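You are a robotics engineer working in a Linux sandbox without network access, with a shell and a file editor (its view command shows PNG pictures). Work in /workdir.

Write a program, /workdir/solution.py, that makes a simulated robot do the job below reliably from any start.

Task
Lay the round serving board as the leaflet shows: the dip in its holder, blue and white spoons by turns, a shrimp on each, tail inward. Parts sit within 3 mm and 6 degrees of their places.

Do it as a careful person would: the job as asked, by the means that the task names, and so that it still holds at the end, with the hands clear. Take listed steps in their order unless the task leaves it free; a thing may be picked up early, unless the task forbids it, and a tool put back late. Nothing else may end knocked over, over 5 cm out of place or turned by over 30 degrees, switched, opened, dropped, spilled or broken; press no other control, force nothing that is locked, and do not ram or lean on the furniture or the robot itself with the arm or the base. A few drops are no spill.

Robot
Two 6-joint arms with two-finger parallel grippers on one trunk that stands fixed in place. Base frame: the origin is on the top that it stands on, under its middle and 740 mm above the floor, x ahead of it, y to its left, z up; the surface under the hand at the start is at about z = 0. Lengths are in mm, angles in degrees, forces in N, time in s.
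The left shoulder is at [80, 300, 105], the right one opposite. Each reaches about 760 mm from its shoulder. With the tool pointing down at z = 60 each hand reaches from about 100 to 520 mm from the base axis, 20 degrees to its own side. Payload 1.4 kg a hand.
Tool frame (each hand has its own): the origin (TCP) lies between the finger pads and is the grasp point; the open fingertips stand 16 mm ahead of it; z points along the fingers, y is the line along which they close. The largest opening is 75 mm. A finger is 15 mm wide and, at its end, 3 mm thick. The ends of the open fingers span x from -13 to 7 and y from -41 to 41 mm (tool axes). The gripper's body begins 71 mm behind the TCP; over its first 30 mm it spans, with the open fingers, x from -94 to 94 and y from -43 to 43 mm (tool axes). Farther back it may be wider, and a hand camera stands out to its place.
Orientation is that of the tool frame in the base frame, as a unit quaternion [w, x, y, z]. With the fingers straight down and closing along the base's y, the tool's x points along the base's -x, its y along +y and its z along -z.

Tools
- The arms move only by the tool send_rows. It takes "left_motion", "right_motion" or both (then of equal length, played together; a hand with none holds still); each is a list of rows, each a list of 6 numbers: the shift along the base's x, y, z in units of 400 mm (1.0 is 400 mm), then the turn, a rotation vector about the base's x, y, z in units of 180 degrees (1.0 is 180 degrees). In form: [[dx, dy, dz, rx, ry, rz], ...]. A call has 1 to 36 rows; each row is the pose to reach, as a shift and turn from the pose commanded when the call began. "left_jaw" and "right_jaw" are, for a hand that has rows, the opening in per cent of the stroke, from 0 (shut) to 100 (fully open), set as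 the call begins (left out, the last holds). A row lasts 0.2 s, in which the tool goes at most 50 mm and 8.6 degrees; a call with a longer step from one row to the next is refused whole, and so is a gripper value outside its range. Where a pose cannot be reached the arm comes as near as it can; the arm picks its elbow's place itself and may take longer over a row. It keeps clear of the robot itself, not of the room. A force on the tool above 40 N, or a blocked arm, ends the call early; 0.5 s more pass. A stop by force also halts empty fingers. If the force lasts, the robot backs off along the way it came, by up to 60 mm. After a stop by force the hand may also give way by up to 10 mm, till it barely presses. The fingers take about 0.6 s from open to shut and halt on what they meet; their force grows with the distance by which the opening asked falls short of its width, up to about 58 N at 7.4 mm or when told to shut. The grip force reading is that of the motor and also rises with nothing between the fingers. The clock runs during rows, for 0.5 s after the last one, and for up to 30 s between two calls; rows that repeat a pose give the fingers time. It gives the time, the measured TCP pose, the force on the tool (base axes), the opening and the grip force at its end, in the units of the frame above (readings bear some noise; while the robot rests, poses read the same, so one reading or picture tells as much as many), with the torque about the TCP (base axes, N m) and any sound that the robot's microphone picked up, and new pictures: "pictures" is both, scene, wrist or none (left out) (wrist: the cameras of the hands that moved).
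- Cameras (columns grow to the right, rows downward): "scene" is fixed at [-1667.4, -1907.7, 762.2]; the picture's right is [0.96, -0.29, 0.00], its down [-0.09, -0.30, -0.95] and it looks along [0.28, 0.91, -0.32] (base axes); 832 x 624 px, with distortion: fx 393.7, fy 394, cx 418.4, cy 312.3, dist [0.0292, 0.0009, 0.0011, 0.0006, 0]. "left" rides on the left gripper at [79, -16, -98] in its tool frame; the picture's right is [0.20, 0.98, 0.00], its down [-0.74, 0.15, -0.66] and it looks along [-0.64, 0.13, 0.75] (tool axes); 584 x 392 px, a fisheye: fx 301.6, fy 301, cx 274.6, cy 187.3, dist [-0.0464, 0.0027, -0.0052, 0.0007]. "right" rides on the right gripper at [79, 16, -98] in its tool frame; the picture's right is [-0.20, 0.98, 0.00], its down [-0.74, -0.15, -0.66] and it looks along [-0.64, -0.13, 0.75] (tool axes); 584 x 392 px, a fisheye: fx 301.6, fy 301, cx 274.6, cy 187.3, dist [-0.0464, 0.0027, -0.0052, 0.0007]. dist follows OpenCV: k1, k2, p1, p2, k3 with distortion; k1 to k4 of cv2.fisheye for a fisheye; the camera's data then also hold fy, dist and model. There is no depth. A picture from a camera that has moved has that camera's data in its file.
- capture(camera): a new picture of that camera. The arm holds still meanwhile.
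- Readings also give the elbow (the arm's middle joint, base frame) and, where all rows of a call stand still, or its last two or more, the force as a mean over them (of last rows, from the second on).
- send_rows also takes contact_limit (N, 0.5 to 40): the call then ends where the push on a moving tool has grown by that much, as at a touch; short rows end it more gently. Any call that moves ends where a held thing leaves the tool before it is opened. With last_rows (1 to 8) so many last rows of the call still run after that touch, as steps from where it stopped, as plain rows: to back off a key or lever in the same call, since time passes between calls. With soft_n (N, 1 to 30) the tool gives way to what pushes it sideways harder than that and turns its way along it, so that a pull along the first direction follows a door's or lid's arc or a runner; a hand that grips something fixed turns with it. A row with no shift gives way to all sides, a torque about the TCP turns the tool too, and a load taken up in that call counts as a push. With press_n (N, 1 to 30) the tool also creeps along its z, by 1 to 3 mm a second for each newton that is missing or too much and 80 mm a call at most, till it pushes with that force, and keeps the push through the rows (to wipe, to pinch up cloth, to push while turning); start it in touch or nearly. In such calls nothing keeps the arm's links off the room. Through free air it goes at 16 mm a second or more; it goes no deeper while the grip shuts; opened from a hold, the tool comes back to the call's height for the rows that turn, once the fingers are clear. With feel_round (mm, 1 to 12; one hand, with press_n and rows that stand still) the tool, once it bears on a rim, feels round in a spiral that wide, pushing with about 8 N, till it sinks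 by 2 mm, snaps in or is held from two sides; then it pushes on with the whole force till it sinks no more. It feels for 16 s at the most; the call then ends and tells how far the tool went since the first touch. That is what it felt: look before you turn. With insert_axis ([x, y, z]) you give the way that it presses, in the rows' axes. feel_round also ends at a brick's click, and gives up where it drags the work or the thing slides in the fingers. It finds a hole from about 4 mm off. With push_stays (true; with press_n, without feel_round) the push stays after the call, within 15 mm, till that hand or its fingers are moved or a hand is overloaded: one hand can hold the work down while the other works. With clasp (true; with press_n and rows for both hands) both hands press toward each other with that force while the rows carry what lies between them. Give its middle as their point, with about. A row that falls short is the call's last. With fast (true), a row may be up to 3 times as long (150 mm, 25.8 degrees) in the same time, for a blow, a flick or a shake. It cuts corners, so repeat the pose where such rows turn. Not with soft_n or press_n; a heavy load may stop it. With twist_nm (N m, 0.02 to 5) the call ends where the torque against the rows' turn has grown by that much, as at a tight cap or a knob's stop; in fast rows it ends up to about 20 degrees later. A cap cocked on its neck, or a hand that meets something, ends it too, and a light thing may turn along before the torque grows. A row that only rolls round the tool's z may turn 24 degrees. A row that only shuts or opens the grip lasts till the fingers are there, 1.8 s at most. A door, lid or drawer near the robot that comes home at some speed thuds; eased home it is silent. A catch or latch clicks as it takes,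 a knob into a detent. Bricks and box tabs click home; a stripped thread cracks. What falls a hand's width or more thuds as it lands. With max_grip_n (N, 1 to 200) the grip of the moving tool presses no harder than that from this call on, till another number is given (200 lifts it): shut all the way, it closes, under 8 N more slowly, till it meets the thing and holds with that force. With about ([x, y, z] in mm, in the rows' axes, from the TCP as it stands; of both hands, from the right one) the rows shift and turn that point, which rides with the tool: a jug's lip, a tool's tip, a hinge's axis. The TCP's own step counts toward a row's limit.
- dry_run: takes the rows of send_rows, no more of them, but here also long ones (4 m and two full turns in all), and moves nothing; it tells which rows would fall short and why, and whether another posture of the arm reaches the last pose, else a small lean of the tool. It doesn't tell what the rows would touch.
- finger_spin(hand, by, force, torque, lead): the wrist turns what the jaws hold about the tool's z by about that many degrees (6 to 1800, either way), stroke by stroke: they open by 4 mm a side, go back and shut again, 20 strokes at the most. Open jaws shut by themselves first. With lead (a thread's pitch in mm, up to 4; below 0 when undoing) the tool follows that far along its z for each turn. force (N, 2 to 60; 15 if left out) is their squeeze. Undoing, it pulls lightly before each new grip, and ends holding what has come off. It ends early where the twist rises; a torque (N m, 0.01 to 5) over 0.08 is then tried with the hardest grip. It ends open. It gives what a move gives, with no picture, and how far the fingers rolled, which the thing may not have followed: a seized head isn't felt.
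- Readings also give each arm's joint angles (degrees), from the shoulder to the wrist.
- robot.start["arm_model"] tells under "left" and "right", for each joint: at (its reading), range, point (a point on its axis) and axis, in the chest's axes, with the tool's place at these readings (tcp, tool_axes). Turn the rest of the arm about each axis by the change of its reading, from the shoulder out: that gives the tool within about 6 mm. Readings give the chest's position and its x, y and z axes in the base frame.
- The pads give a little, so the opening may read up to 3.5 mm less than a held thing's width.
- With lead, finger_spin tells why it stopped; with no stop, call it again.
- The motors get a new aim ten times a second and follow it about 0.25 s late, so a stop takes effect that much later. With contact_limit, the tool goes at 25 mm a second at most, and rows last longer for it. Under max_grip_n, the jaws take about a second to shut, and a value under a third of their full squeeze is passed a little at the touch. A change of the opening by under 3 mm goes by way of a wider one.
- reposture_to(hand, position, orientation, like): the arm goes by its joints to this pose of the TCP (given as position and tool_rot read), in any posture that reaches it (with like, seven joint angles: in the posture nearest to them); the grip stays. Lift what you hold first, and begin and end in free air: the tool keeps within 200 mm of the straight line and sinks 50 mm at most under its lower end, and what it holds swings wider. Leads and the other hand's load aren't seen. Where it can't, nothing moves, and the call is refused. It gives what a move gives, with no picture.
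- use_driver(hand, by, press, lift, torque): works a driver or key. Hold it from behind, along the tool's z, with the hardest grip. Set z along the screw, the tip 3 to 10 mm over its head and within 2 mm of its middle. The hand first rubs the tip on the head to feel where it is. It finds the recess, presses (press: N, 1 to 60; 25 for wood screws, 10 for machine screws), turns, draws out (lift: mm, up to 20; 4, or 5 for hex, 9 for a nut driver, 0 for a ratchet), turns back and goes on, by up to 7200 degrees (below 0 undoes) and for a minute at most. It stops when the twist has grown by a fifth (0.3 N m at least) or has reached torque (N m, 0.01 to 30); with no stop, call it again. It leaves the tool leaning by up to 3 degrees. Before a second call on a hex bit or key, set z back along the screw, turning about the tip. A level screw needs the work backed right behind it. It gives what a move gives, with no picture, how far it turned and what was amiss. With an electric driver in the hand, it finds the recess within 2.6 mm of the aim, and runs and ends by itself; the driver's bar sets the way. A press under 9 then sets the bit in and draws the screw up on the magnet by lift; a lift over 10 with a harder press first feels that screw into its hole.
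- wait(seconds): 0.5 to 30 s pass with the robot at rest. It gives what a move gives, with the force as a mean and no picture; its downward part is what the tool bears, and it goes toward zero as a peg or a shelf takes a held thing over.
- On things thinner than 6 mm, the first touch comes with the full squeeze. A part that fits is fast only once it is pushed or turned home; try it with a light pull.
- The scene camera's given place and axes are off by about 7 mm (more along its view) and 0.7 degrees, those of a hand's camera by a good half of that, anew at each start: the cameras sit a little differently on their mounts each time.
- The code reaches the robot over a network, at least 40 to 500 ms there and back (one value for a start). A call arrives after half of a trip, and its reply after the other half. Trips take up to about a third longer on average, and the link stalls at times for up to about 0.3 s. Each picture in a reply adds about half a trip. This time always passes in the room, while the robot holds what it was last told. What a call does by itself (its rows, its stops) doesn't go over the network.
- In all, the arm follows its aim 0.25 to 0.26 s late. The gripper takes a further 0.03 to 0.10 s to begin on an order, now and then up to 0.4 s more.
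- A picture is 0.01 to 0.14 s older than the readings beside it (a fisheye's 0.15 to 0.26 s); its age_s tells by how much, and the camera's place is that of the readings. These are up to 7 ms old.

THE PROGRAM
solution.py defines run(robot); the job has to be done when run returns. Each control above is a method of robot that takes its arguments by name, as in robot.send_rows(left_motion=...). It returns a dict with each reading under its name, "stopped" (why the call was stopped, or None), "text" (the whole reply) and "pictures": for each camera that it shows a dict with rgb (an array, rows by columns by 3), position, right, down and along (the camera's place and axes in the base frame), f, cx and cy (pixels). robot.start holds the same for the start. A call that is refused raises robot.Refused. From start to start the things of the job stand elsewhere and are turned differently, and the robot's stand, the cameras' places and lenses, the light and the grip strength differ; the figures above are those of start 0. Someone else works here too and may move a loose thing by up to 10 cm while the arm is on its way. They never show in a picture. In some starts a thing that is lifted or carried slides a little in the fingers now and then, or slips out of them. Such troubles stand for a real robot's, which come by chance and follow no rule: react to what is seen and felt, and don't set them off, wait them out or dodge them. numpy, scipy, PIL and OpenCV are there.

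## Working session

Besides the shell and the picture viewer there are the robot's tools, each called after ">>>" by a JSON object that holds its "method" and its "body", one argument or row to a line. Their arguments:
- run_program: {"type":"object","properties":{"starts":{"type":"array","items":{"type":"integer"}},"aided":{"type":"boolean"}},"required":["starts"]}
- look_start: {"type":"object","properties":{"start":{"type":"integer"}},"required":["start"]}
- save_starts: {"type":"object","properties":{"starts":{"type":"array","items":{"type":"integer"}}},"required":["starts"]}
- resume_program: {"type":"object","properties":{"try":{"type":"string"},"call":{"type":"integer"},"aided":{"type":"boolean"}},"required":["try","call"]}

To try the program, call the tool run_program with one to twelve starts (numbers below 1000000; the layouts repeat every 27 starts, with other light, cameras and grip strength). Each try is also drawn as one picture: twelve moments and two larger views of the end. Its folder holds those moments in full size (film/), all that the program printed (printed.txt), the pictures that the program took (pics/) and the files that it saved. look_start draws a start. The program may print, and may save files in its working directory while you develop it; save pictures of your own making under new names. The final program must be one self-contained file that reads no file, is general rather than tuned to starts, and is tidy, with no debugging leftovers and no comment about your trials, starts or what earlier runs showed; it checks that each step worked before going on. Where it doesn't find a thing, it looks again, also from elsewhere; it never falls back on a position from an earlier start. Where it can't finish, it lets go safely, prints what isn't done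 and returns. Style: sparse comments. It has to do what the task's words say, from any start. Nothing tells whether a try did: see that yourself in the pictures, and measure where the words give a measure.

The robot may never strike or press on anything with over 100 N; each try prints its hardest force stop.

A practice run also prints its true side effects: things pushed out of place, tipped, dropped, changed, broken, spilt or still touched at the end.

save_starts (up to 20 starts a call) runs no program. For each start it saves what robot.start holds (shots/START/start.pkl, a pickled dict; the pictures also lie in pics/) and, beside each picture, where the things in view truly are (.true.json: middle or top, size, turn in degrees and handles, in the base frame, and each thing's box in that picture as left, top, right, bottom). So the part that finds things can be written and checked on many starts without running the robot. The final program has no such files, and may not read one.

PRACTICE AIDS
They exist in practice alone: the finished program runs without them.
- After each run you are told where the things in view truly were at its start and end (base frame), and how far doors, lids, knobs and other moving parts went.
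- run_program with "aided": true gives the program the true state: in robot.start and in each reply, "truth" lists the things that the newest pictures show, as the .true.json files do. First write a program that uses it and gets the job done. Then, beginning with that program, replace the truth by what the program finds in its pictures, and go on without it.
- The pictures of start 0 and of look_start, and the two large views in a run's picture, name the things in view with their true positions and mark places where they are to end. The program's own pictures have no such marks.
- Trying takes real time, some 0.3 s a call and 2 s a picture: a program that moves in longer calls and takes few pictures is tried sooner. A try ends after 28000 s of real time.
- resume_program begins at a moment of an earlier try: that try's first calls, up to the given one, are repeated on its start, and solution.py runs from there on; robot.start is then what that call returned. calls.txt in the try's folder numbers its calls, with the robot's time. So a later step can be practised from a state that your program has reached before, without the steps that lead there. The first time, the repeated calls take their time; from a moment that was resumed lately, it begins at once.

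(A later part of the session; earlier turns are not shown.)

```bash
cd /workdir && ls -la . src dev runs && cat src/10_geometry.py src/20_kinematics.py src/30_arm.py
```

```text
.:
total 52
drwxr-xr-x  9 agent agent  4096 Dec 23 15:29 .
drwxr-xr-x 22 root  root   4096 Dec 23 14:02 ..
drwxr-xr-x  2 agent agent  4096 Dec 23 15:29 dev
drwxr-xr-x  2 agent agent  4096 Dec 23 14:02 pics
drwxr-xr-x 24 agent agent  4096 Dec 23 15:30 runs
drwxr-xr-x 29 agent agent  4096 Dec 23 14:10 shots
-rw-r--r--  1 agent agent 12683 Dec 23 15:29 solution.py
drwxr-xr-x  2 agent agent  4096 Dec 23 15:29 src
drwxr-xr-x  3 agent agent  4096 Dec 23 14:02 start0
drwxr-xr-x  2 agent agent  4096 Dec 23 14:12 view

dev:
total 223764
drwxr-xr-x 2 agent agent      4096 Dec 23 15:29 .
drwxr-xr-x 9 agent agent      4096 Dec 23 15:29 ..
-rw-r--r-- 1 agent agent       820 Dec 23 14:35 b1.py
-rw-r--r-- 1 agent agent   2775901 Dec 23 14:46 b2.pkl
-rw-r--r-- 1 agent agent      4585 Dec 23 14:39 b2.py
-rw-r--r-- 1 agent agent   2826353 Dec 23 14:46 b3.pkl
-rw-r--r-- 1 agent agent      1292 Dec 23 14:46 b3.py
-rw-r--r-- 1 agent agent       490 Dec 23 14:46 b4.py
-rw-r--r-- 1 agent agent      2351 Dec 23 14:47 b5.py
-rw-r--r-- 1 agent agent       712 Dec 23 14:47 b6.py
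-rw-r--r-- 1 agent agent      3946 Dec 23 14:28 base.py
-rw-r--r-- 1 agent agent 223389900 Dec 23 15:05 c1.pkl
-rw-r--r-- 1 agent agent      2626 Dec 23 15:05 c1.py
-rw-r--r-- 1 agent agent       923 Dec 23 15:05 c2.py
-rw-r--r-- 1 agent agent       758 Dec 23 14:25 ex1.py
-rw-r--r-- 1 agent agent      2072 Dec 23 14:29 ex2.py
-rw-r--r-- 1 agent agent      3358 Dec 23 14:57 ex3.py
-rw-r--r-- 1 agent agent      1155 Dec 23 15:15 ex4.py
-rw-r--r-- 1 agent agent      2128 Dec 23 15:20 ex5.py
-rw-r--r-- 1 agent agent       552 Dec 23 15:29 ex6.py
-rw-r--r-- 1 agent agent      1179 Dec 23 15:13 f1.py
-rw-r--r-- 1 agent agent      3095 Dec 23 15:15 f2.py
-rw-r--r-- 1 agent agent       386 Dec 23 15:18 j1.py
-rw-r--r-- 1 agent agent       248 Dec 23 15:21 j2.py
-rw-r--r-- 1 agent agent      1268 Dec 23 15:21 j3.py
-rw-r--r-- 1 agent agent       772 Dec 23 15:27 j4.py
-rw-r--r-- 1 agent agent       791 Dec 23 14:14 kin.py
-rw-r--r-- 1 agent agent      1479 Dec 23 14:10 layouts.py
-rw-r--r-- 1 agent agent       932 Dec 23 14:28 leaf.py
-rw-r--r-- 1 agent agent      5520 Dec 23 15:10 m1.py
-rw-r--r-- 1 agent agent       620 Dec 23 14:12 mont.py
-rw-r--r-- 1 agent agent       921 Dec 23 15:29 rec.py
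-rw-r--r-- 1 agent agent       647 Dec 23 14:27 util.py

runs:
total 96
drwxr-xr-x 24 agent agent 4096 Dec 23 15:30 .
drwxr-xr-x  9 agent agent 4096 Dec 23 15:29 ..
drwxr-xr-x  3 agent agent 4096 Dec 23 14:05 002_start1
drwxr-xr-x  4 agent agent 4096 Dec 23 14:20 004_start0
drwxr-xr-x  4 agent agent 4096 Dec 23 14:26 005_start0
drwxr-xr-x  4 agent agent 4096 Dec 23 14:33 006_start10
drwxr-xr-x  4 agent agent 4096 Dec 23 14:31 006_start2
drwxr-xr-x  4 agent agent 4096 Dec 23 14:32 006_start3
drwxr-xr-x  4 agent agent 4096 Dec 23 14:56 007_start10
drwxr-xr-x  4 agent agent 4096 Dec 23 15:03 008_start9
drwxr-xr-x  4 agent agent 4096 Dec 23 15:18 009_start22
drwxr-xr-x  4 agent agent 4096 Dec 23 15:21 010_start10
drwxr-xr-x  4 agent agent 4096 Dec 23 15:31 011_start27
drwxr-xr-x  4 agent agent 4096 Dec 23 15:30 011_start28
drwxr-xr-x  4 agent agent 4096 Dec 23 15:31 011_start29
drwxr-xr-x  4 agent agent 4096 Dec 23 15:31 011_start30
drwxr-xr-x  4 agent agent 4096 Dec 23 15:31 011_start31
drwxr-xr-x  4 agent agent 4096 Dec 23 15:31 011_start32
drwxr-xr-x  4 agent agent 4096 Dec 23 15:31 011_start33
drwxr-xr-x  4 agent agent 4096 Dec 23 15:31 011_start34
drwxr-xr-x  4 agent agent 4096 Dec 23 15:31 011_start35
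drwxr-xr-x  4 agent agent 4096 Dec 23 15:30 011_start36
drwxr-xr-x  4 agent agent 4096 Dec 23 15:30 011_start37
drwxr-xr-x  4 agent agent 4096 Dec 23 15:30 011_start38

src:
total 24
drwxr-xr-x 2 agent agent 4096 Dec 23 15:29 .
drwxr-xr-x 9 agent agent 4096 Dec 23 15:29 ..
-rw-r--r-- 1 agent agent 2202 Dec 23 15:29 10_geometry.py
-rw-r--r-- 1 agent agent 3764 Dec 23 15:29 20_kinematics.py
-rw-r--r-- 1 agent agent 5244 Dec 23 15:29 30_arm.py
"""Lays the round serving board: holder, dip, blue spoons, white spoons, shrimps.

The arms first look over the table and calibrate themselves on what they see. Each part is then
found by its outline, carried level, measured in the fingers, set down and checked.
Lengths are in mm, angles in degrees; a pose is a 4 x 4 matrix.
"""
import itertools

import cv2
import numpy as np
from scipy.ndimage import gaussian_filter1d
from scipy.spatial.transform import Rotation

norm = np.linalg.norm
inv = np.linalg.inv


class Trouble(Exception):
    """A step did not work out."""


# Geometry

def turn(axis, angle):
    a = np.radians(angle)
    i, j = (axis + 1) % 3, (axis + 2) % 3
    pose = np.tile(np.eye(4), np.shape(a) + (1, 1))
    pose[..., i, i] = pose[..., j, j] = np.cos(a)
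    pose[..., j, i] = np.sin(a)
    pose[..., i, j] = -np.sin(a)
    return pose


def shift(x=0.0, y=0.0, z=0.0):
    pose = np.tile(np.eye(4), np.broadcast(x, y, z).shape + (1, 1))
    pose[..., 0, 3], pose[..., 1, 3], pose[..., 2, 3] = x, y, z
    return pose


def frame(rotation, position):
    pose = shift(*position)
    pose[:3, :3] = rotation.as_matrix()
    return pose


def apply(pose, points):
    return np.asarray(points) @ np.swapaxes(pose[..., :3, :3], -1, -2) + pose[..., None, :3, 3]


def nudge(pose, step):
    """The pose shifted by step[:3] and turned about its own origin by step[3:], in outer axes."""
    moved = pose.copy()
    moved[:3, :3] = cv2.Rodrigues(np.radians(np.asarray(step[3:], float)))[0] @ pose[:3, :3]
    moved[:3, 3] += step[:3]
    return moved


def between(a, b):
    """The step that nudges pose a to pose b."""
    spin = Rotation.from_matrix(b[:3, :3] @ a[:3, :3].T).as_rotvec(degrees=True)
    return np.r_[b[:3, 3] - a[:3, 3], spin]


def wrap(angle, period=360):
    return (angle + period / 2) % period - period / 2


def bearing(y, x):
    return np.degrees(np.arctan2(y, x))


def yaw_of(pose):
    return bearing(pose[..., 1, 0], pose[..., 0, 0])


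def tilt_of(pose):
    return np.degrees(np.arccos(np.clip(pose[..., 2, 2], -1, 1)))


def unit(v):
    return v / (norm(v, axis=-1, keepdims=True) + 1e-12)


def apart(a, b):
    return norm(a[:2, 3] - b[:2, 3])


# Kinematics, in the frame of an arm's foot at shoulder height

UPPER, FORE, FORE_RISE, WRIST, CRANK, HAND = 264.0, 245.0, 60.0, 74.0, 44.0, 166.3
JOINT_MIN = np.array([-148, -88, -88, -88, -88, -118.0])
JOINT_MAX = np.array([148, 118, 85, 88, 88, 118.0])
DOWN = turn(1, 180)
STROKE = 75.0


def links(q):
    """Poses of upper arm, forearm, wrist and tool."""
    q = np.moveaxis(np.asarray(q, float), -1, 0)
    upper = turn(2, q[0]) @ shift(20) @ turn(1, q[1])
    fore = upper @ shift(z=UPPER) @ turn(1, q[2])
    wrist = fore @ shift(FORE, 0, FORE_RISE) @ turn(1, q[3])
    roll = wrist @ shift(WRIST) @ turn(2, q[4]) @ turn(0, q[5])
    return upper, fore, wrist, roll @ (shift(HAND, 0, -CRANK) @ turn(1, 90))


def wrist_centre(tool):
    return tool[..., :3, 3] - CRANK * tool[..., :3, 0] - HAND * tool[..., :3, 2]


def joints_for(tool):
    """Joint angles for tool poses, NaN beyond reach."""
    w = wrist_centre(tool)
    swing = bearing(w[..., 1], w[..., 0])
    m = turn(2, -swing) @ tool @ turn(1, -90)
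    pitch = np.arctan2(-m[..., 2, 0], m[..., 0, 0])
    r = np.hypot(w[..., 0], w[..., 1]) - 20 - WRIST * np.cos(pitch)
    z = w[..., 2] + WRIST * np.sin(pitch)
    fore, span = np.hypot(FORE, FORE_RISE), np.hypot(r, z)
    with np.errstate(invalid="ignore"):
        lean = np.arccos((UPPER**2 + span**2 - fore**2) / (2 * UPPER * span))
        bend = np.arccos((span**2 - UPPER**2 - fore**2) / (2 * UPPER * fore))
    shoulder = bearing(r, z) - np.degrees(lean)
    elbow = np.degrees(bend) - bearing(FORE, FORE_RISE)
    side = np.degrees(np.arcsin(np.clip(m[..., 1, 0], -1, 1)))
    roll = bearing(-m[..., 1, 2], m[..., 1, 1])
    return np.stack([swing, shoulder, elbow, np.degrees(pitch) - shoulder - elbow, side, roll], -1)


def joint_room(q):
    """Degrees left to the nearest joint stop or to a stretched elbow."""
    room = np.minimum(q - JOINT_MIN, JOINT_MAX - q).min(-1)
    return np.nan_to_num(np.minimum(room, q[..., 2] + 66), nan=-90)


def to_polar(tool):
    """Wrist bearing and radius, tool height, tool yaw against the arm, tool pitch and roll."""
    w = wrist_centre(tool)
    swing = bearing(w[1], w[0])
    yaw, pitch, roll = Rotation.from_matrix((tool @ DOWN)[:3, :3]).as_euler("ZYX", degrees=True)
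    return np.array([swing, np.hypot(w[0], w[1]), tool[2, 3], wrap(yaw - swing), pitch, roll])


def from_polar(polar):
    swing, radius, height, yaw, pitch, roll = np.moveaxis(polar, -1, 0)
    tool = turn(2, swing + yaw) @ turn(1, pitch) @ turn(0, roll) @ DOWN
    w = wrist_centre(tool)
    a = np.radians(swing)
    return shift(radius * np.cos(a) - w[..., 0], radius * np.sin(a) - w[..., 1], height) @ tool


def beads(a, b, count):
    """Balls (x, y, z, radius) strung from a to b."""
    return np.linspace(a, b, count)


UPPER_BALLS = beads((0, 0, 0, 38), (0, 0, UPPER, 36), 12)
FORE_BALLS = np.vstack([[(25, 0, 30, 42)], beads((60, 0, 60, 36), (FORE, 0, 60, 34), 7)])
WRIST_BALLS = np.array([(37, 0, 0, 33), (40, 0, 40, 26), (74, 0, 45, 31), (74, 0, 72, 33)])


def hand_balls(opening, sign):
    finger = np.vstack([
        beads((-5, 1.3, 10.5, 2.5), (4, 1.3, 10.5, 2.5), 3),
        beads((-12, 2, 3, 3), (4, 2, 3, 3), 4),
        beads((-22, 3.5, -9, 4), (3, 3.5, -9, 4), 4),
        beads((-32, 6, -23, 6), (1, 6, -23, 6), 4),
        beads((-48, 10, -40, 9), (-1, 10, -40, 9), 4),
        beads((-87, 14, -63, 12), (-3, 14, -63, 12), 6)]) + (0, opening / 2, 0, 0)
    side = np.vstack([finger, beads((-80, 30, -82, 15), (-8, 30, -82, 15), 4)])
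    return np.vstack([side, side * (1, -1, 1, 1),
                      beads((-44, 0, -105, 32), (-44, 0, -HAND, 32), 3),
                      beads((0, 0, -125, 9), (60, -12 * sign, -116, 9), 4),
                      [(87, -17 * sign, -108, 21)]])


# One arm: its readings, its calibration and its moves

# Calibration: joint zeros (6), camera mount (6), foot shift (3) and foot tilt (2).
CAL_MEAN = np.array([0, .4, -.2, .6, 0, 0, 0, 0, -2, 0, 0, 0, 0, 0, -4, 0, -.6])
CAL_SPREAD = np.array([.5, .5, .5, 2, 2, 2, 3, 3, 3, .3, .3, .3, 6, 5, 3, .6, .6])
BACKLASH = np.array([.15, .02, 0, .03, .07, .06])
FRICTION = np.array([.33, .55, .4, .35, .3, .33])
REST = np.array([0, -25, 22, 83, 0, 0.0])


class Arm:
    def __init__(self, robot, side):
        self.robot, self.side = robot, side
        self.sign = s = 1 if side == "left" else -1
        self.foot = shift(60, 300 * s, 105)
        axes = [[.2034 * s, -.7385, -.6428], [.9791, .1534 * s, .1334 * s], [0, -.6565, .7543]]
        self.mount = frame(Rotation.from_matrix(axes), (78.5, -16.3 * s, -97.8))
        self.cal = CAL_MEAN.copy()
        self.play = np.zeros(6)
        self.q = None
        self.read(robot.start)
        self.aim = self.q.copy()

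    def read(self, reply, path=()):
        s, side = self.sign, self.side
        a = reply[side + "_joint angles"]
        direct = np.array([-s * a[0], a[1], a[3] - 90, a[4], s * (a[5] - 90), -s * a[6]])
        probe = links(direct + np.vstack([np.zeros(6), .1 * np.eye(6)]))[3][:, :3, 3]
        slope = (probe[1:] - probe[0]) / .1
        miss = reply[side + "_position"] - self.foot[:3, 3] - probe[0]
        q = direct + np.linalg.solve(slope @ slope.T + 12 * np.eye(6), slope @ miss)
        if self.q is not None:
            link = self.q + self.play
            for row in path:
                passed = np.clip(link, row - BACKLASH, row + BACKLASH)
                link = np.where(abs(row - q) > 1.2, passed, link)
            self.play = np.clip(link - q, -BACKLASH, BACKLASH)
        self.q = q
        self.opening = reply[side + "_gripper_width"]

    def base(self, cal=None):
        cal = self.cal if cal is None else cal
        return nudge(self.foot, np.r_[cal[12:], 0])

    def camera_mount(self, cal=None):
        return nudge(self.mount, (self.cal if cal is None else cal)[6:12])

    def bias(self, q, cal=None):
        """True minus read joint angles: zero offsets and the droop of the wrist."""
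        bias = np.zeros(np.shape(q)) + (self.cal if cal is None else cal)[:6]
        pitch = np.radians(q[..., 1:4].sum(-1))
        bias[..., 3] += .35 * np.cos(pitch)
        bias[..., 4] -= .27 * np.sin(np.radians(q[..., 4])) * np.sin(pitch)
        return bias

    def tool(self, q=None, cal=None):
        """The true pose of the tool at these (or the present) readings."""
        q = self.q + self.play if q is None else q
        return self.base(cal) @ links(q + self.bias(q, cal))[3]

    def solve(self, tool):
        q = joints_for(inv(self.base()) @ tool)
        return q - self.bias(q - self.cal[:6])

    def balls(self, q, opening):
        """Centres and radii of the balls that cover upper arm, forearm, wrist and hand."""
        groups = UPPER_BALLS, FORE_BALLS, WRIST_BALLS, hand_balls(opening, self.sign)
        base = self.base()
        return [(apply(base @ link, group[:, :3]), group[:, 3])
                for link, group in zip(links(q + self.bias(q)), groups)]

    def rows(self, path):
        poses = links(np.vstack([self.aim, path]))[3]
        return [(between(poses[0], pose) / np.repeat([400, 180], 3)).tolist() for pose in poses[1:]]


def paced(path, step=42.0, swing=7.8):
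    """Rows along a dense joint path, short enough for the robot, and eased at both ends."""
    tool = links(path)[3]
    cosine = (np.einsum("nij,nij->n", tool[1:, :3, :3], tool[:-1, :3, :3]) - 1) / 2
    cost = np.max([norm(np.diff(tool[:, :3, 3], axis=0), axis=1) / step,
                   np.degrees(np.arccos(np.clip(cosine, -1, 1))) / swing,
                   abs(np.diff(path, axis=0)).max(1) / (1.3 * swing)], 0)
    run = np.r_[0, np.cumsum(cost + 1e-9)]
    total = run[-1]
    marks = [total]
    if total > .8:
        marks = np.r_[np.linspace(.4, total - .3, int(np.ceil(total - .7)) + 1), total]
    return np.stack([np.interp(marks, run, joint) for joint in path.T], 1)


def drive(paths, opening=None, **options):
    """Sends joint paths ({arm: rows}) and returns the last reply. Raises Trouble on a stop."""
    count = max(len(path) for path in paths.values())
    pictures = options.pop("pictures", "none")
    for begin in range(0, count, 36):
        index = np.arange(begin, min(begin + 36, count))
        parts = {arm: np.asarray(path)[np.minimum(index, len(path) - 1)]
                 for arm, path in paths.items()}
        for arm, part in parts.items():
            options[arm.side + "_motion"] = arm.rows(part)
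            if opening is not None and begin == 0:
                options[arm.side + "_jaw"] = float(np.clip(100 * opening / STROKE, 0, 100))
            else:
                options.pop(arm.side + "_jaw", None)
        reply = arm.robot.send_rows(pictures=pictures if begin + 36 >= count else "none", **options)
        for arm, part in parts.items():
            arm.read(reply, () if reply["stopped"] else part)
            arm.aim = arm.q.copy() if reply["stopped"] else part[-1].copy()
        if reply["stopped"]:
            raise Trouble(reply["stopped"])
    return reply
```

```bash
cd /workdir && cat dev/ex6.py dev/rec.py dev/util.py && cat dev/base.py dev/b2.py
```

```text
SWEEP = [(0, -25, 22, 83, 0, 0), (-35, -25, 30, 80, 0, 15), (-70, -22, 22, 83, 10, 0), (-100, -25, 30, 83, 0, 0),
         (-60, 8, -12, 83, -10, -20), (-22, 10, -15, 80, 12, 15), (22, 10, -15, 80, -12, -15), (60, 8, -12, 83, 10, 20),
         (100, -25, 30, 83, 0, 0), (70, -22, 22, 83, -10, 0), (35, -25, 30, 80, 0, -15)]
def run(robot):
    arms=[Arm(robot,s) for s in('left','right')]
    for q in SWEEP:
        P={a:paced(np.linspace(a.aim,q,40)) for a in arms}
        drive({a:np.vstack([p,p[-1],p[-1]]) for a,p in P.items()},pictures='wrist')


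import pickle as _pk, time as _tm
class _Rec:
    def __init__(s, robot):
        s._r = robot; s.start = robot.start; s.Refused = robot.Refused; s.t0 = _tm.time(); s.n = s.np = 0
        s.f = open('log.pkl', 'wb'); s.put('start', {}, robot.start)
    def put(s, name, kw, r):
        r = dict(r)
        if r.get('pictures'):
            s.np += len(r['pictures'])
            r['pictures'] = {c: {**p, 'rgb': cv2.imencode('.png', p['rgb'], [cv2.IMWRITE_PNG_COMPRESSION, 1])[1]} for c, p in r['pictures'].items()}
        _pk.dump((name, kw, r), s.f); s.f.flush()
    def __getattr__(s, name):
        def call(**kw):
            r = getattr(s._r, name)(**kw); s.n += 1; s.last = r; s.put(name, kw, r); return r
        return call
_run = run
def run(robot):
    global _R
    _R = _Rec(robot)
    try: _run(_R)
    finally: print('real %.0f s, cpu %.0f s, %d pics' % (_tm.time() - _R.t0, _tm.process_time(), _R.np))
import cv2,numpy as np
def mont(ims,nc,sc=1,out='/workdir/view/m.png',labels=None,rgb=True):
    o=[]
    for k,im in enumerate(ims):
        im=np.ascontiguousarray(im[:,:,::-1] if rgb else im)
        im=cv2.resize(im,None,fx=sc,fy=sc,interpolation=cv2.INTER_AREA if sc<1 else cv2.INTER_CUBIC)
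        cv2.putText(im,str(labels[k] if labels else k),(3,13),0,0.45,(0,255,255));o.append(im)
    h=max(i.shape[0] for i in o);w=max(i.shape[1] for i in o)
    o=[cv2.copyMakeBorder(i,0,h-i.shape[0],0,w-i.shape[1],0) for i in o]
    while len(o)%nc: o.append(o[0]*0)
    cv2.imwrite(out,np.vstack([np.hstack(o[i:i+nc]) for i in range(0,len(o),nc)]))
import numpy as np, cv2, pickle, time
from scipy.spatial.transform import Rotation as Rot
np.set_printoptions(precision=2,suppress=True,linewidth=200)
rad,deg=np.radians,np.degrees
def rx(a): c,s=np.cos(a),np.sin(a);return np.array([[1,0,0],[0,c,-s],[0,s,c]])
def ry(a): c,s=np.cos(a),np.sin(a);return np.array([[c,0,s],[0,1,0],[-s,0,c]])
def rz(a): c,s=np.cos(a),np.sin(a);return np.array([[c,-s,0],[s,c,0],[0,0,1]])
BASE={'left':np.array([60,300,105.]),'right':np.array([60,-300,105.])}
FL=np.array([[0,0,1],[0,1,0],[-1,0,0.]])
DOWN=np.diag([-1,1,-1.])
LO=rad([-148,-88,-88,-88,-88,-118]);HI=rad([148,118,85,88,88,118])
def fk(side,a):
    R=rz(a[0]);p=BASE[side]+R@[20,0,0]
    R=R@ry(a[1]);p=p+R@[0,0,264]
    R=R@ry(a[2]);p=p+R@[245,0,60]
    R=R@ry(a[3]);p=p+R@[74,0,0]
    R=R@rz(a[4])@rx(a[5]);p=p+R@[166.3,0,-44]
    return p,R@FL
def ik(side,p,R):
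    w=p-R@[44,0,166.3]-BASE[side]
    a0=np.arctan2(w[1],w[0]);M=rz(-a0)@R@FL.T
    a4=np.arcsin(M[1,0]);pit=np.arctan2(-M[2,0],M[0,0]);a5=np.arctan2(-M[1,2],M[1,1])
    r=np.hypot(w[0],w[1])-20-74*np.cos(pit);z=w[2]+74*np.sin(pit)
    L=np.hypot(245,60);d=np.hypot(r,z)
    if d>264+L: return None
    a1=np.arctan2(r,z)-np.arccos((264**2+d*d-L*L)/(2*264*d))
    a2=np.arccos((d*d-264**2-L*L)/(2*264*L))-np.arctan2(245,60)
    return np.array([a0,a1,a2,pit-a1-a2,a4,a5])
def joints(side,r):
    q=np.array(r[side+'_joint angles'],float);s=-1 if side=='left' else 1
    return rad([s*q[0],q[1],q[3]-90,q[4],s*(90-q[5]),s*q[6]])
def pose(side,r):
    return np.array(r[side+'_position'],float),Rot.from_quat(r[side+'_tool_rot'],scalar_first=True).as_matrix()
class Arm:
    def __init__(s,robot,side):
        s.robot,s.side=robot,side;s.r=robot.start
        s.p,s.R=pose(side,s.r)
    def rows(s,poses,**kw):
        rows=[list((p-s.p)/400)+list(Rot.from_matrix(R@s.R.T).as_rotvec()/np.pi) for p,R in poses]
        if 'jaw' in kw: kw[s.side+'_jaw']=kw.pop('jaw')
        s.r=s.robot.send_rows(**{s.side+'_motion':[[float(x) for x in r] for r in rows]},**kw)
        s.p,s.R=poses[-1]
        if s.r['stopped']: print('STOP',s.r['text'])
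        return s.r
    def goj(s,a,hold=0,**kw):
        a0=ik(s.side,s.p,s.R)
        for n in range(1,200):
            P=[fk(s.side,a0+(a-a0)*i/n) for i in range(n+1)]
            if all(np.linalg.norm(P[i+1][0]-P[i][0])<40 and Rot.from_matrix(P[i+1][1]@P[i][1].T).magnitude()<rad(8) for i in range(n)):break
        P=P[1:]+[P[-1]]*hold
        while len(P)>36: s.rows(P[:30]);P=P[30:]
        return s.rows(P,**kw)
    def go(s,p,R,**kw):
        a=ik(s.side,np.array(p,float),R);assert a is not None and (a>LO).all() and (a<HI).all(),deg(a)
        return s.goj(a,**kw)
    def line(s,p,R=None,step=20,hold=0,**kw):
        R=s.R if R is None else R;p=np.array(p,float)
        v=Rot.from_matrix(R@s.R.T).as_rotvec()
        n=int(max(1,np.ceil(np.linalg.norm(p-s.p)/step),np.ceil(deg(np.linalg.norm(v))/8)))
        P=[(s.p+(p-s.p)*i/n,Rot.from_rotvec(v*i/n).as_matrix()@s.R) for i in range(1,n+1)]
        return s.rows(P+[P[-1]]*hold,**kw)
class Cam:
    def __init__(s,pic,p=None,R=None):
        s.f=np.array([pic['f'],pic['fy']]);s.c=np.array([pic['cx'],pic['cy']]);s.k=np.array(pic['dist'])
        s.p=np.array(pic['position'],float) if p is None else p
        s.R=np.stack([pic['right'],pic['down'],pic['along']],1) if R is None else R
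    def dist(s,t): t2=t*t;k=s.k;return t*(1+t2*(k[0]+t2*(k[1]+t2*(k[2]+t2*k[3]))))
    def proj(s,X):
        v=(np.asarray(X,float)-s.p)@s.R;r=np.hypot(v[...,0],v[...,1])+1e-12
        return v[...,:2]*(s.dist(np.minimum(np.arctan2(r,v[...,2]),1.6))/r)[...,None]*s.f+s.c
    def ray(s,uv):
        m=(np.asarray(uv,float)-s.c)/s.f;d=np.hypot(m[...,0],m[...,1])+1e-12;t=d.copy()
        for _ in range(12): t=t+d-s.dist(t)
        return np.concatenate([m*(np.sin(t)/d)[...,None],np.cos(t)[...,None]],-1)@s.R.T
    def hit(s,uv,z):
        v=s.ray(uv);return s.p+v*((z-s.p[2])/v[...,2])[...,None]
from base import *;from util import *
from scipy.optimize import least_squares
from scipy.ndimage import map_coordinates,gaussian_filter1d
def model(g,n=32):
    r,a,b,c,ro,zo=g
    t=np.linspace(0,2*np.pi,n,endpoint=False);P=[];N=[];K=[]
    for k in range(6):
        Q=rz(rad(60*k)).T
        P.append(np.stack([r+a*np.cos(t),b*np.sin(t),0*t],1)@Q);N.append(np.stack([b*np.cos(t),a*np.sin(t),0*t],1)@Q);K+=[k]*n
    u=np.stack([np.cos(t),np.sin(t),0*t],1);P.append(c*u);N.append(u);K+=[6]*n
    t=np.linspace(0,2*np.pi,120,endpoint=False);u=np.stack([np.cos(t),np.sin(t),0*t],1);P.append(ro*u+[0,0,zo]);N.append(-u);K+=[7]*120
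    N=np.vstack(N);return np.vstack(P),N/np.linalg.norm(N,axis=1)[:,None],np.array(K)
def samp(im,uv): return map_coordinates(im,[uv[...,1],uv[...,0]],order=1,mode='constant')
def handmask(ims):
    g=np.stack([i.max(2) for i in ims]);m=(np.percentile(g,92,axis=0)<100).astype(np.uint8)
    return cv2.dilate(m,np.ones((7,7)))
def fit(pic,mask,B,yaw,g):
    C=Cam(pic);Q=rz(rad(yaw));C.p=Q.T@(C.p-B);C.R=Q.T@Rot.from_matrix(C.R).as_matrix()
    im=pic['rgb'].astype(np.float32);F=im[...,0]+im[...,1]*.6-1.3*im[...,2]
    P,N,K=model(g);free=(1-mask).astype(np.float32)
    uv=C.proj(P);ui=C.proj(P+4*N);uo=C.proj(P-4*N);Fb=cv2.GaussianBlur(F,(0,0),1.5)
    d=np.stack(np.meshgrid(np.arange(-36,37,2),np.arange(-36,37,2)),-1).reshape(-1,1,2)
    sc=((samp(Fb,ui+d)-samp(Fb,uo+d))*samp(free,ui+d)*samp(free,uo+d)).sum(1);d=d[sc.argmax()]
    def mv(x): return Cam(pic,C.p+x[:3],Rot.from_rotvec(x[3:]/200).as_matrix()@C.R)
    ok=samp(free,uv+d)>.99
    C=mv(np.r_[0,0,0,least_squares(lambda x:(mv(np.r_[0,0,0,x]).proj(P)-uv-d)[ok].ravel(),np.zeros(3)).x])
    Fb=cv2.GaussianBlur(F,(0,0),.7)
    for W in (8,5,3,2.5):
        uv=C.proj(P);T=C.proj(P+.1*np.cross(N,[0,0,1]))-uv;n=np.stack([-T[:,1],T[:,0]],1);n/=np.linalg.norm(n,axis=1)[:,None]
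        n*=np.sign(((C.proj(P+.1*N)-uv)*n).sum(1))[:,None]
        s=np.arange(-W-1,W+1.01,.25);S=uv[:,None]+n[:,None]*s[:,None]
        G=gaussian_filter1d(samp(Fb,S),2,axis=1,order=1)[:,4:-4]*4;j=G.argmax(1);ii=np.arange(len(j));jj=np.clip(j,1,G.shape[1]-2)
        ok=(samp(free,S).min(1)>.99)&(G.max(1)>6)&(j==jj)
        off=s[4:-4][jj]+.25*.5*(G[ii,jj-1]-G[ii,jj+1])/(G[ii,jj-1]-2*G[ii,jj]+G[ii,jj+1]-1e-9)
        wall=-((C.proj(P-[0,0,2.5])-uv)*n).sum(1)
        w=1/np.sqrt(1+(np.maximum(wall,0)*(4 if W<4 else .5))**2);ok&=~((K==7)&(wall>-.2))
        E=uv+n*off[:,None]
        res=least_squares(lambda x:(((mv(x).proj(P)-E)*n).sum(1)*w)[ok],np.zeros(6),loss='cauchy',f_scale=W/8);C=mv(res.x)
    return C,dict(E=E,n=n,w=w,ok=ok,wall=wall,rms=1.48*np.median(abs(res.fun)),H=res.jac.T@res.jac)
if __name__=='__main__':
    import sys
    g=[98,23,14,23,135,0] if len(sys.argv)<2 else eval(sys.argv[1]);out=[]
    for s in (2,3,10):
        st,L=pickle.load(open(f'../runs/006_start{s}/log.pkl','rb'))
        b=[t for t in st['truth'] if 'board' in t['name']][0];B=np.array(b['centre'][:2]+[23.])
        for side in BASE:
            M=[l for l in L if l[0]==side][:-5]
            if not M: continue
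            mask=handmask([l[2]['pictures'][side]['rgb'] for l in M])
            for _,a,r in M:
                pic=r['pictures'][side];C,d=fit(pic,mask,B,b['yaw'],g)
                d.update(s=s,side=side,C=C,cmd=a,q=joints(side,r),B=B,yaw=b['yaw'],pic={k:v for k,v in pic.items() if k!='rgb'},pose=pose(side,r));out.append(d)
            print(s,side,np.array([d['rms'] for d in out[-len(M):]]),[int(d['ok'].sum()) for d in out[-len(M):]])
    pickle.dump(out,open('b2.pkl','wb'))
    from scipy.sparse import lil_matrix
    use=[d for d in out if d['rms']<.45 and d['ok'].sum()>120][::2]
    def f(x):
        P,N,K=model(np.r_[x[:4],135,x[4]]);o=[]
        for i,d in enumerate(use):
            y=x[11+6*i:17+6*i];C=Cam(d['pic'],d['C'].p+y[:3],Rot.from_rotvec(y[3:]/200).as_matrix()@d['C'].R)
            C.f=C.f+x[5:7];C.c=C.c+x[7:9];C.k=C.k+[x[9]/100,x[10]/100,0,0]
            o.append((((C.proj(P)-d['E'])*d['n']).sum(1)*d['w'])[d['ok']])
        return np.concatenate(o)
    x=np.r_[g[:4],g[5],np.zeros(6+6*len(use))];ns=np.cumsum([0]+[d['ok'].sum() for d in use])
    for it in range(8):
        r0=f(x);J=np.zeros((len(r0),len(x)))
        for k in range(11): e=x.copy();e[k]+=1e-4;J[:,k]=(f(e)-r0)/1e-4
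        for k in range(6):
            e=x.copy();e[11+k::6]+=1e-4;c=(f(e)-r0)/1e-4
            for i in range(len(use)): J[ns[i]:ns[i+1],11+6*i+k]=c[ns[i]:ns[i+1]]
        w=1/(1+(r0/.3)**2);x-=np.linalg.solve(J.T@(J*w[:,None]),J.T@(r0*w))
    print(x[:11],1.48*np.median(abs(r0)))
```

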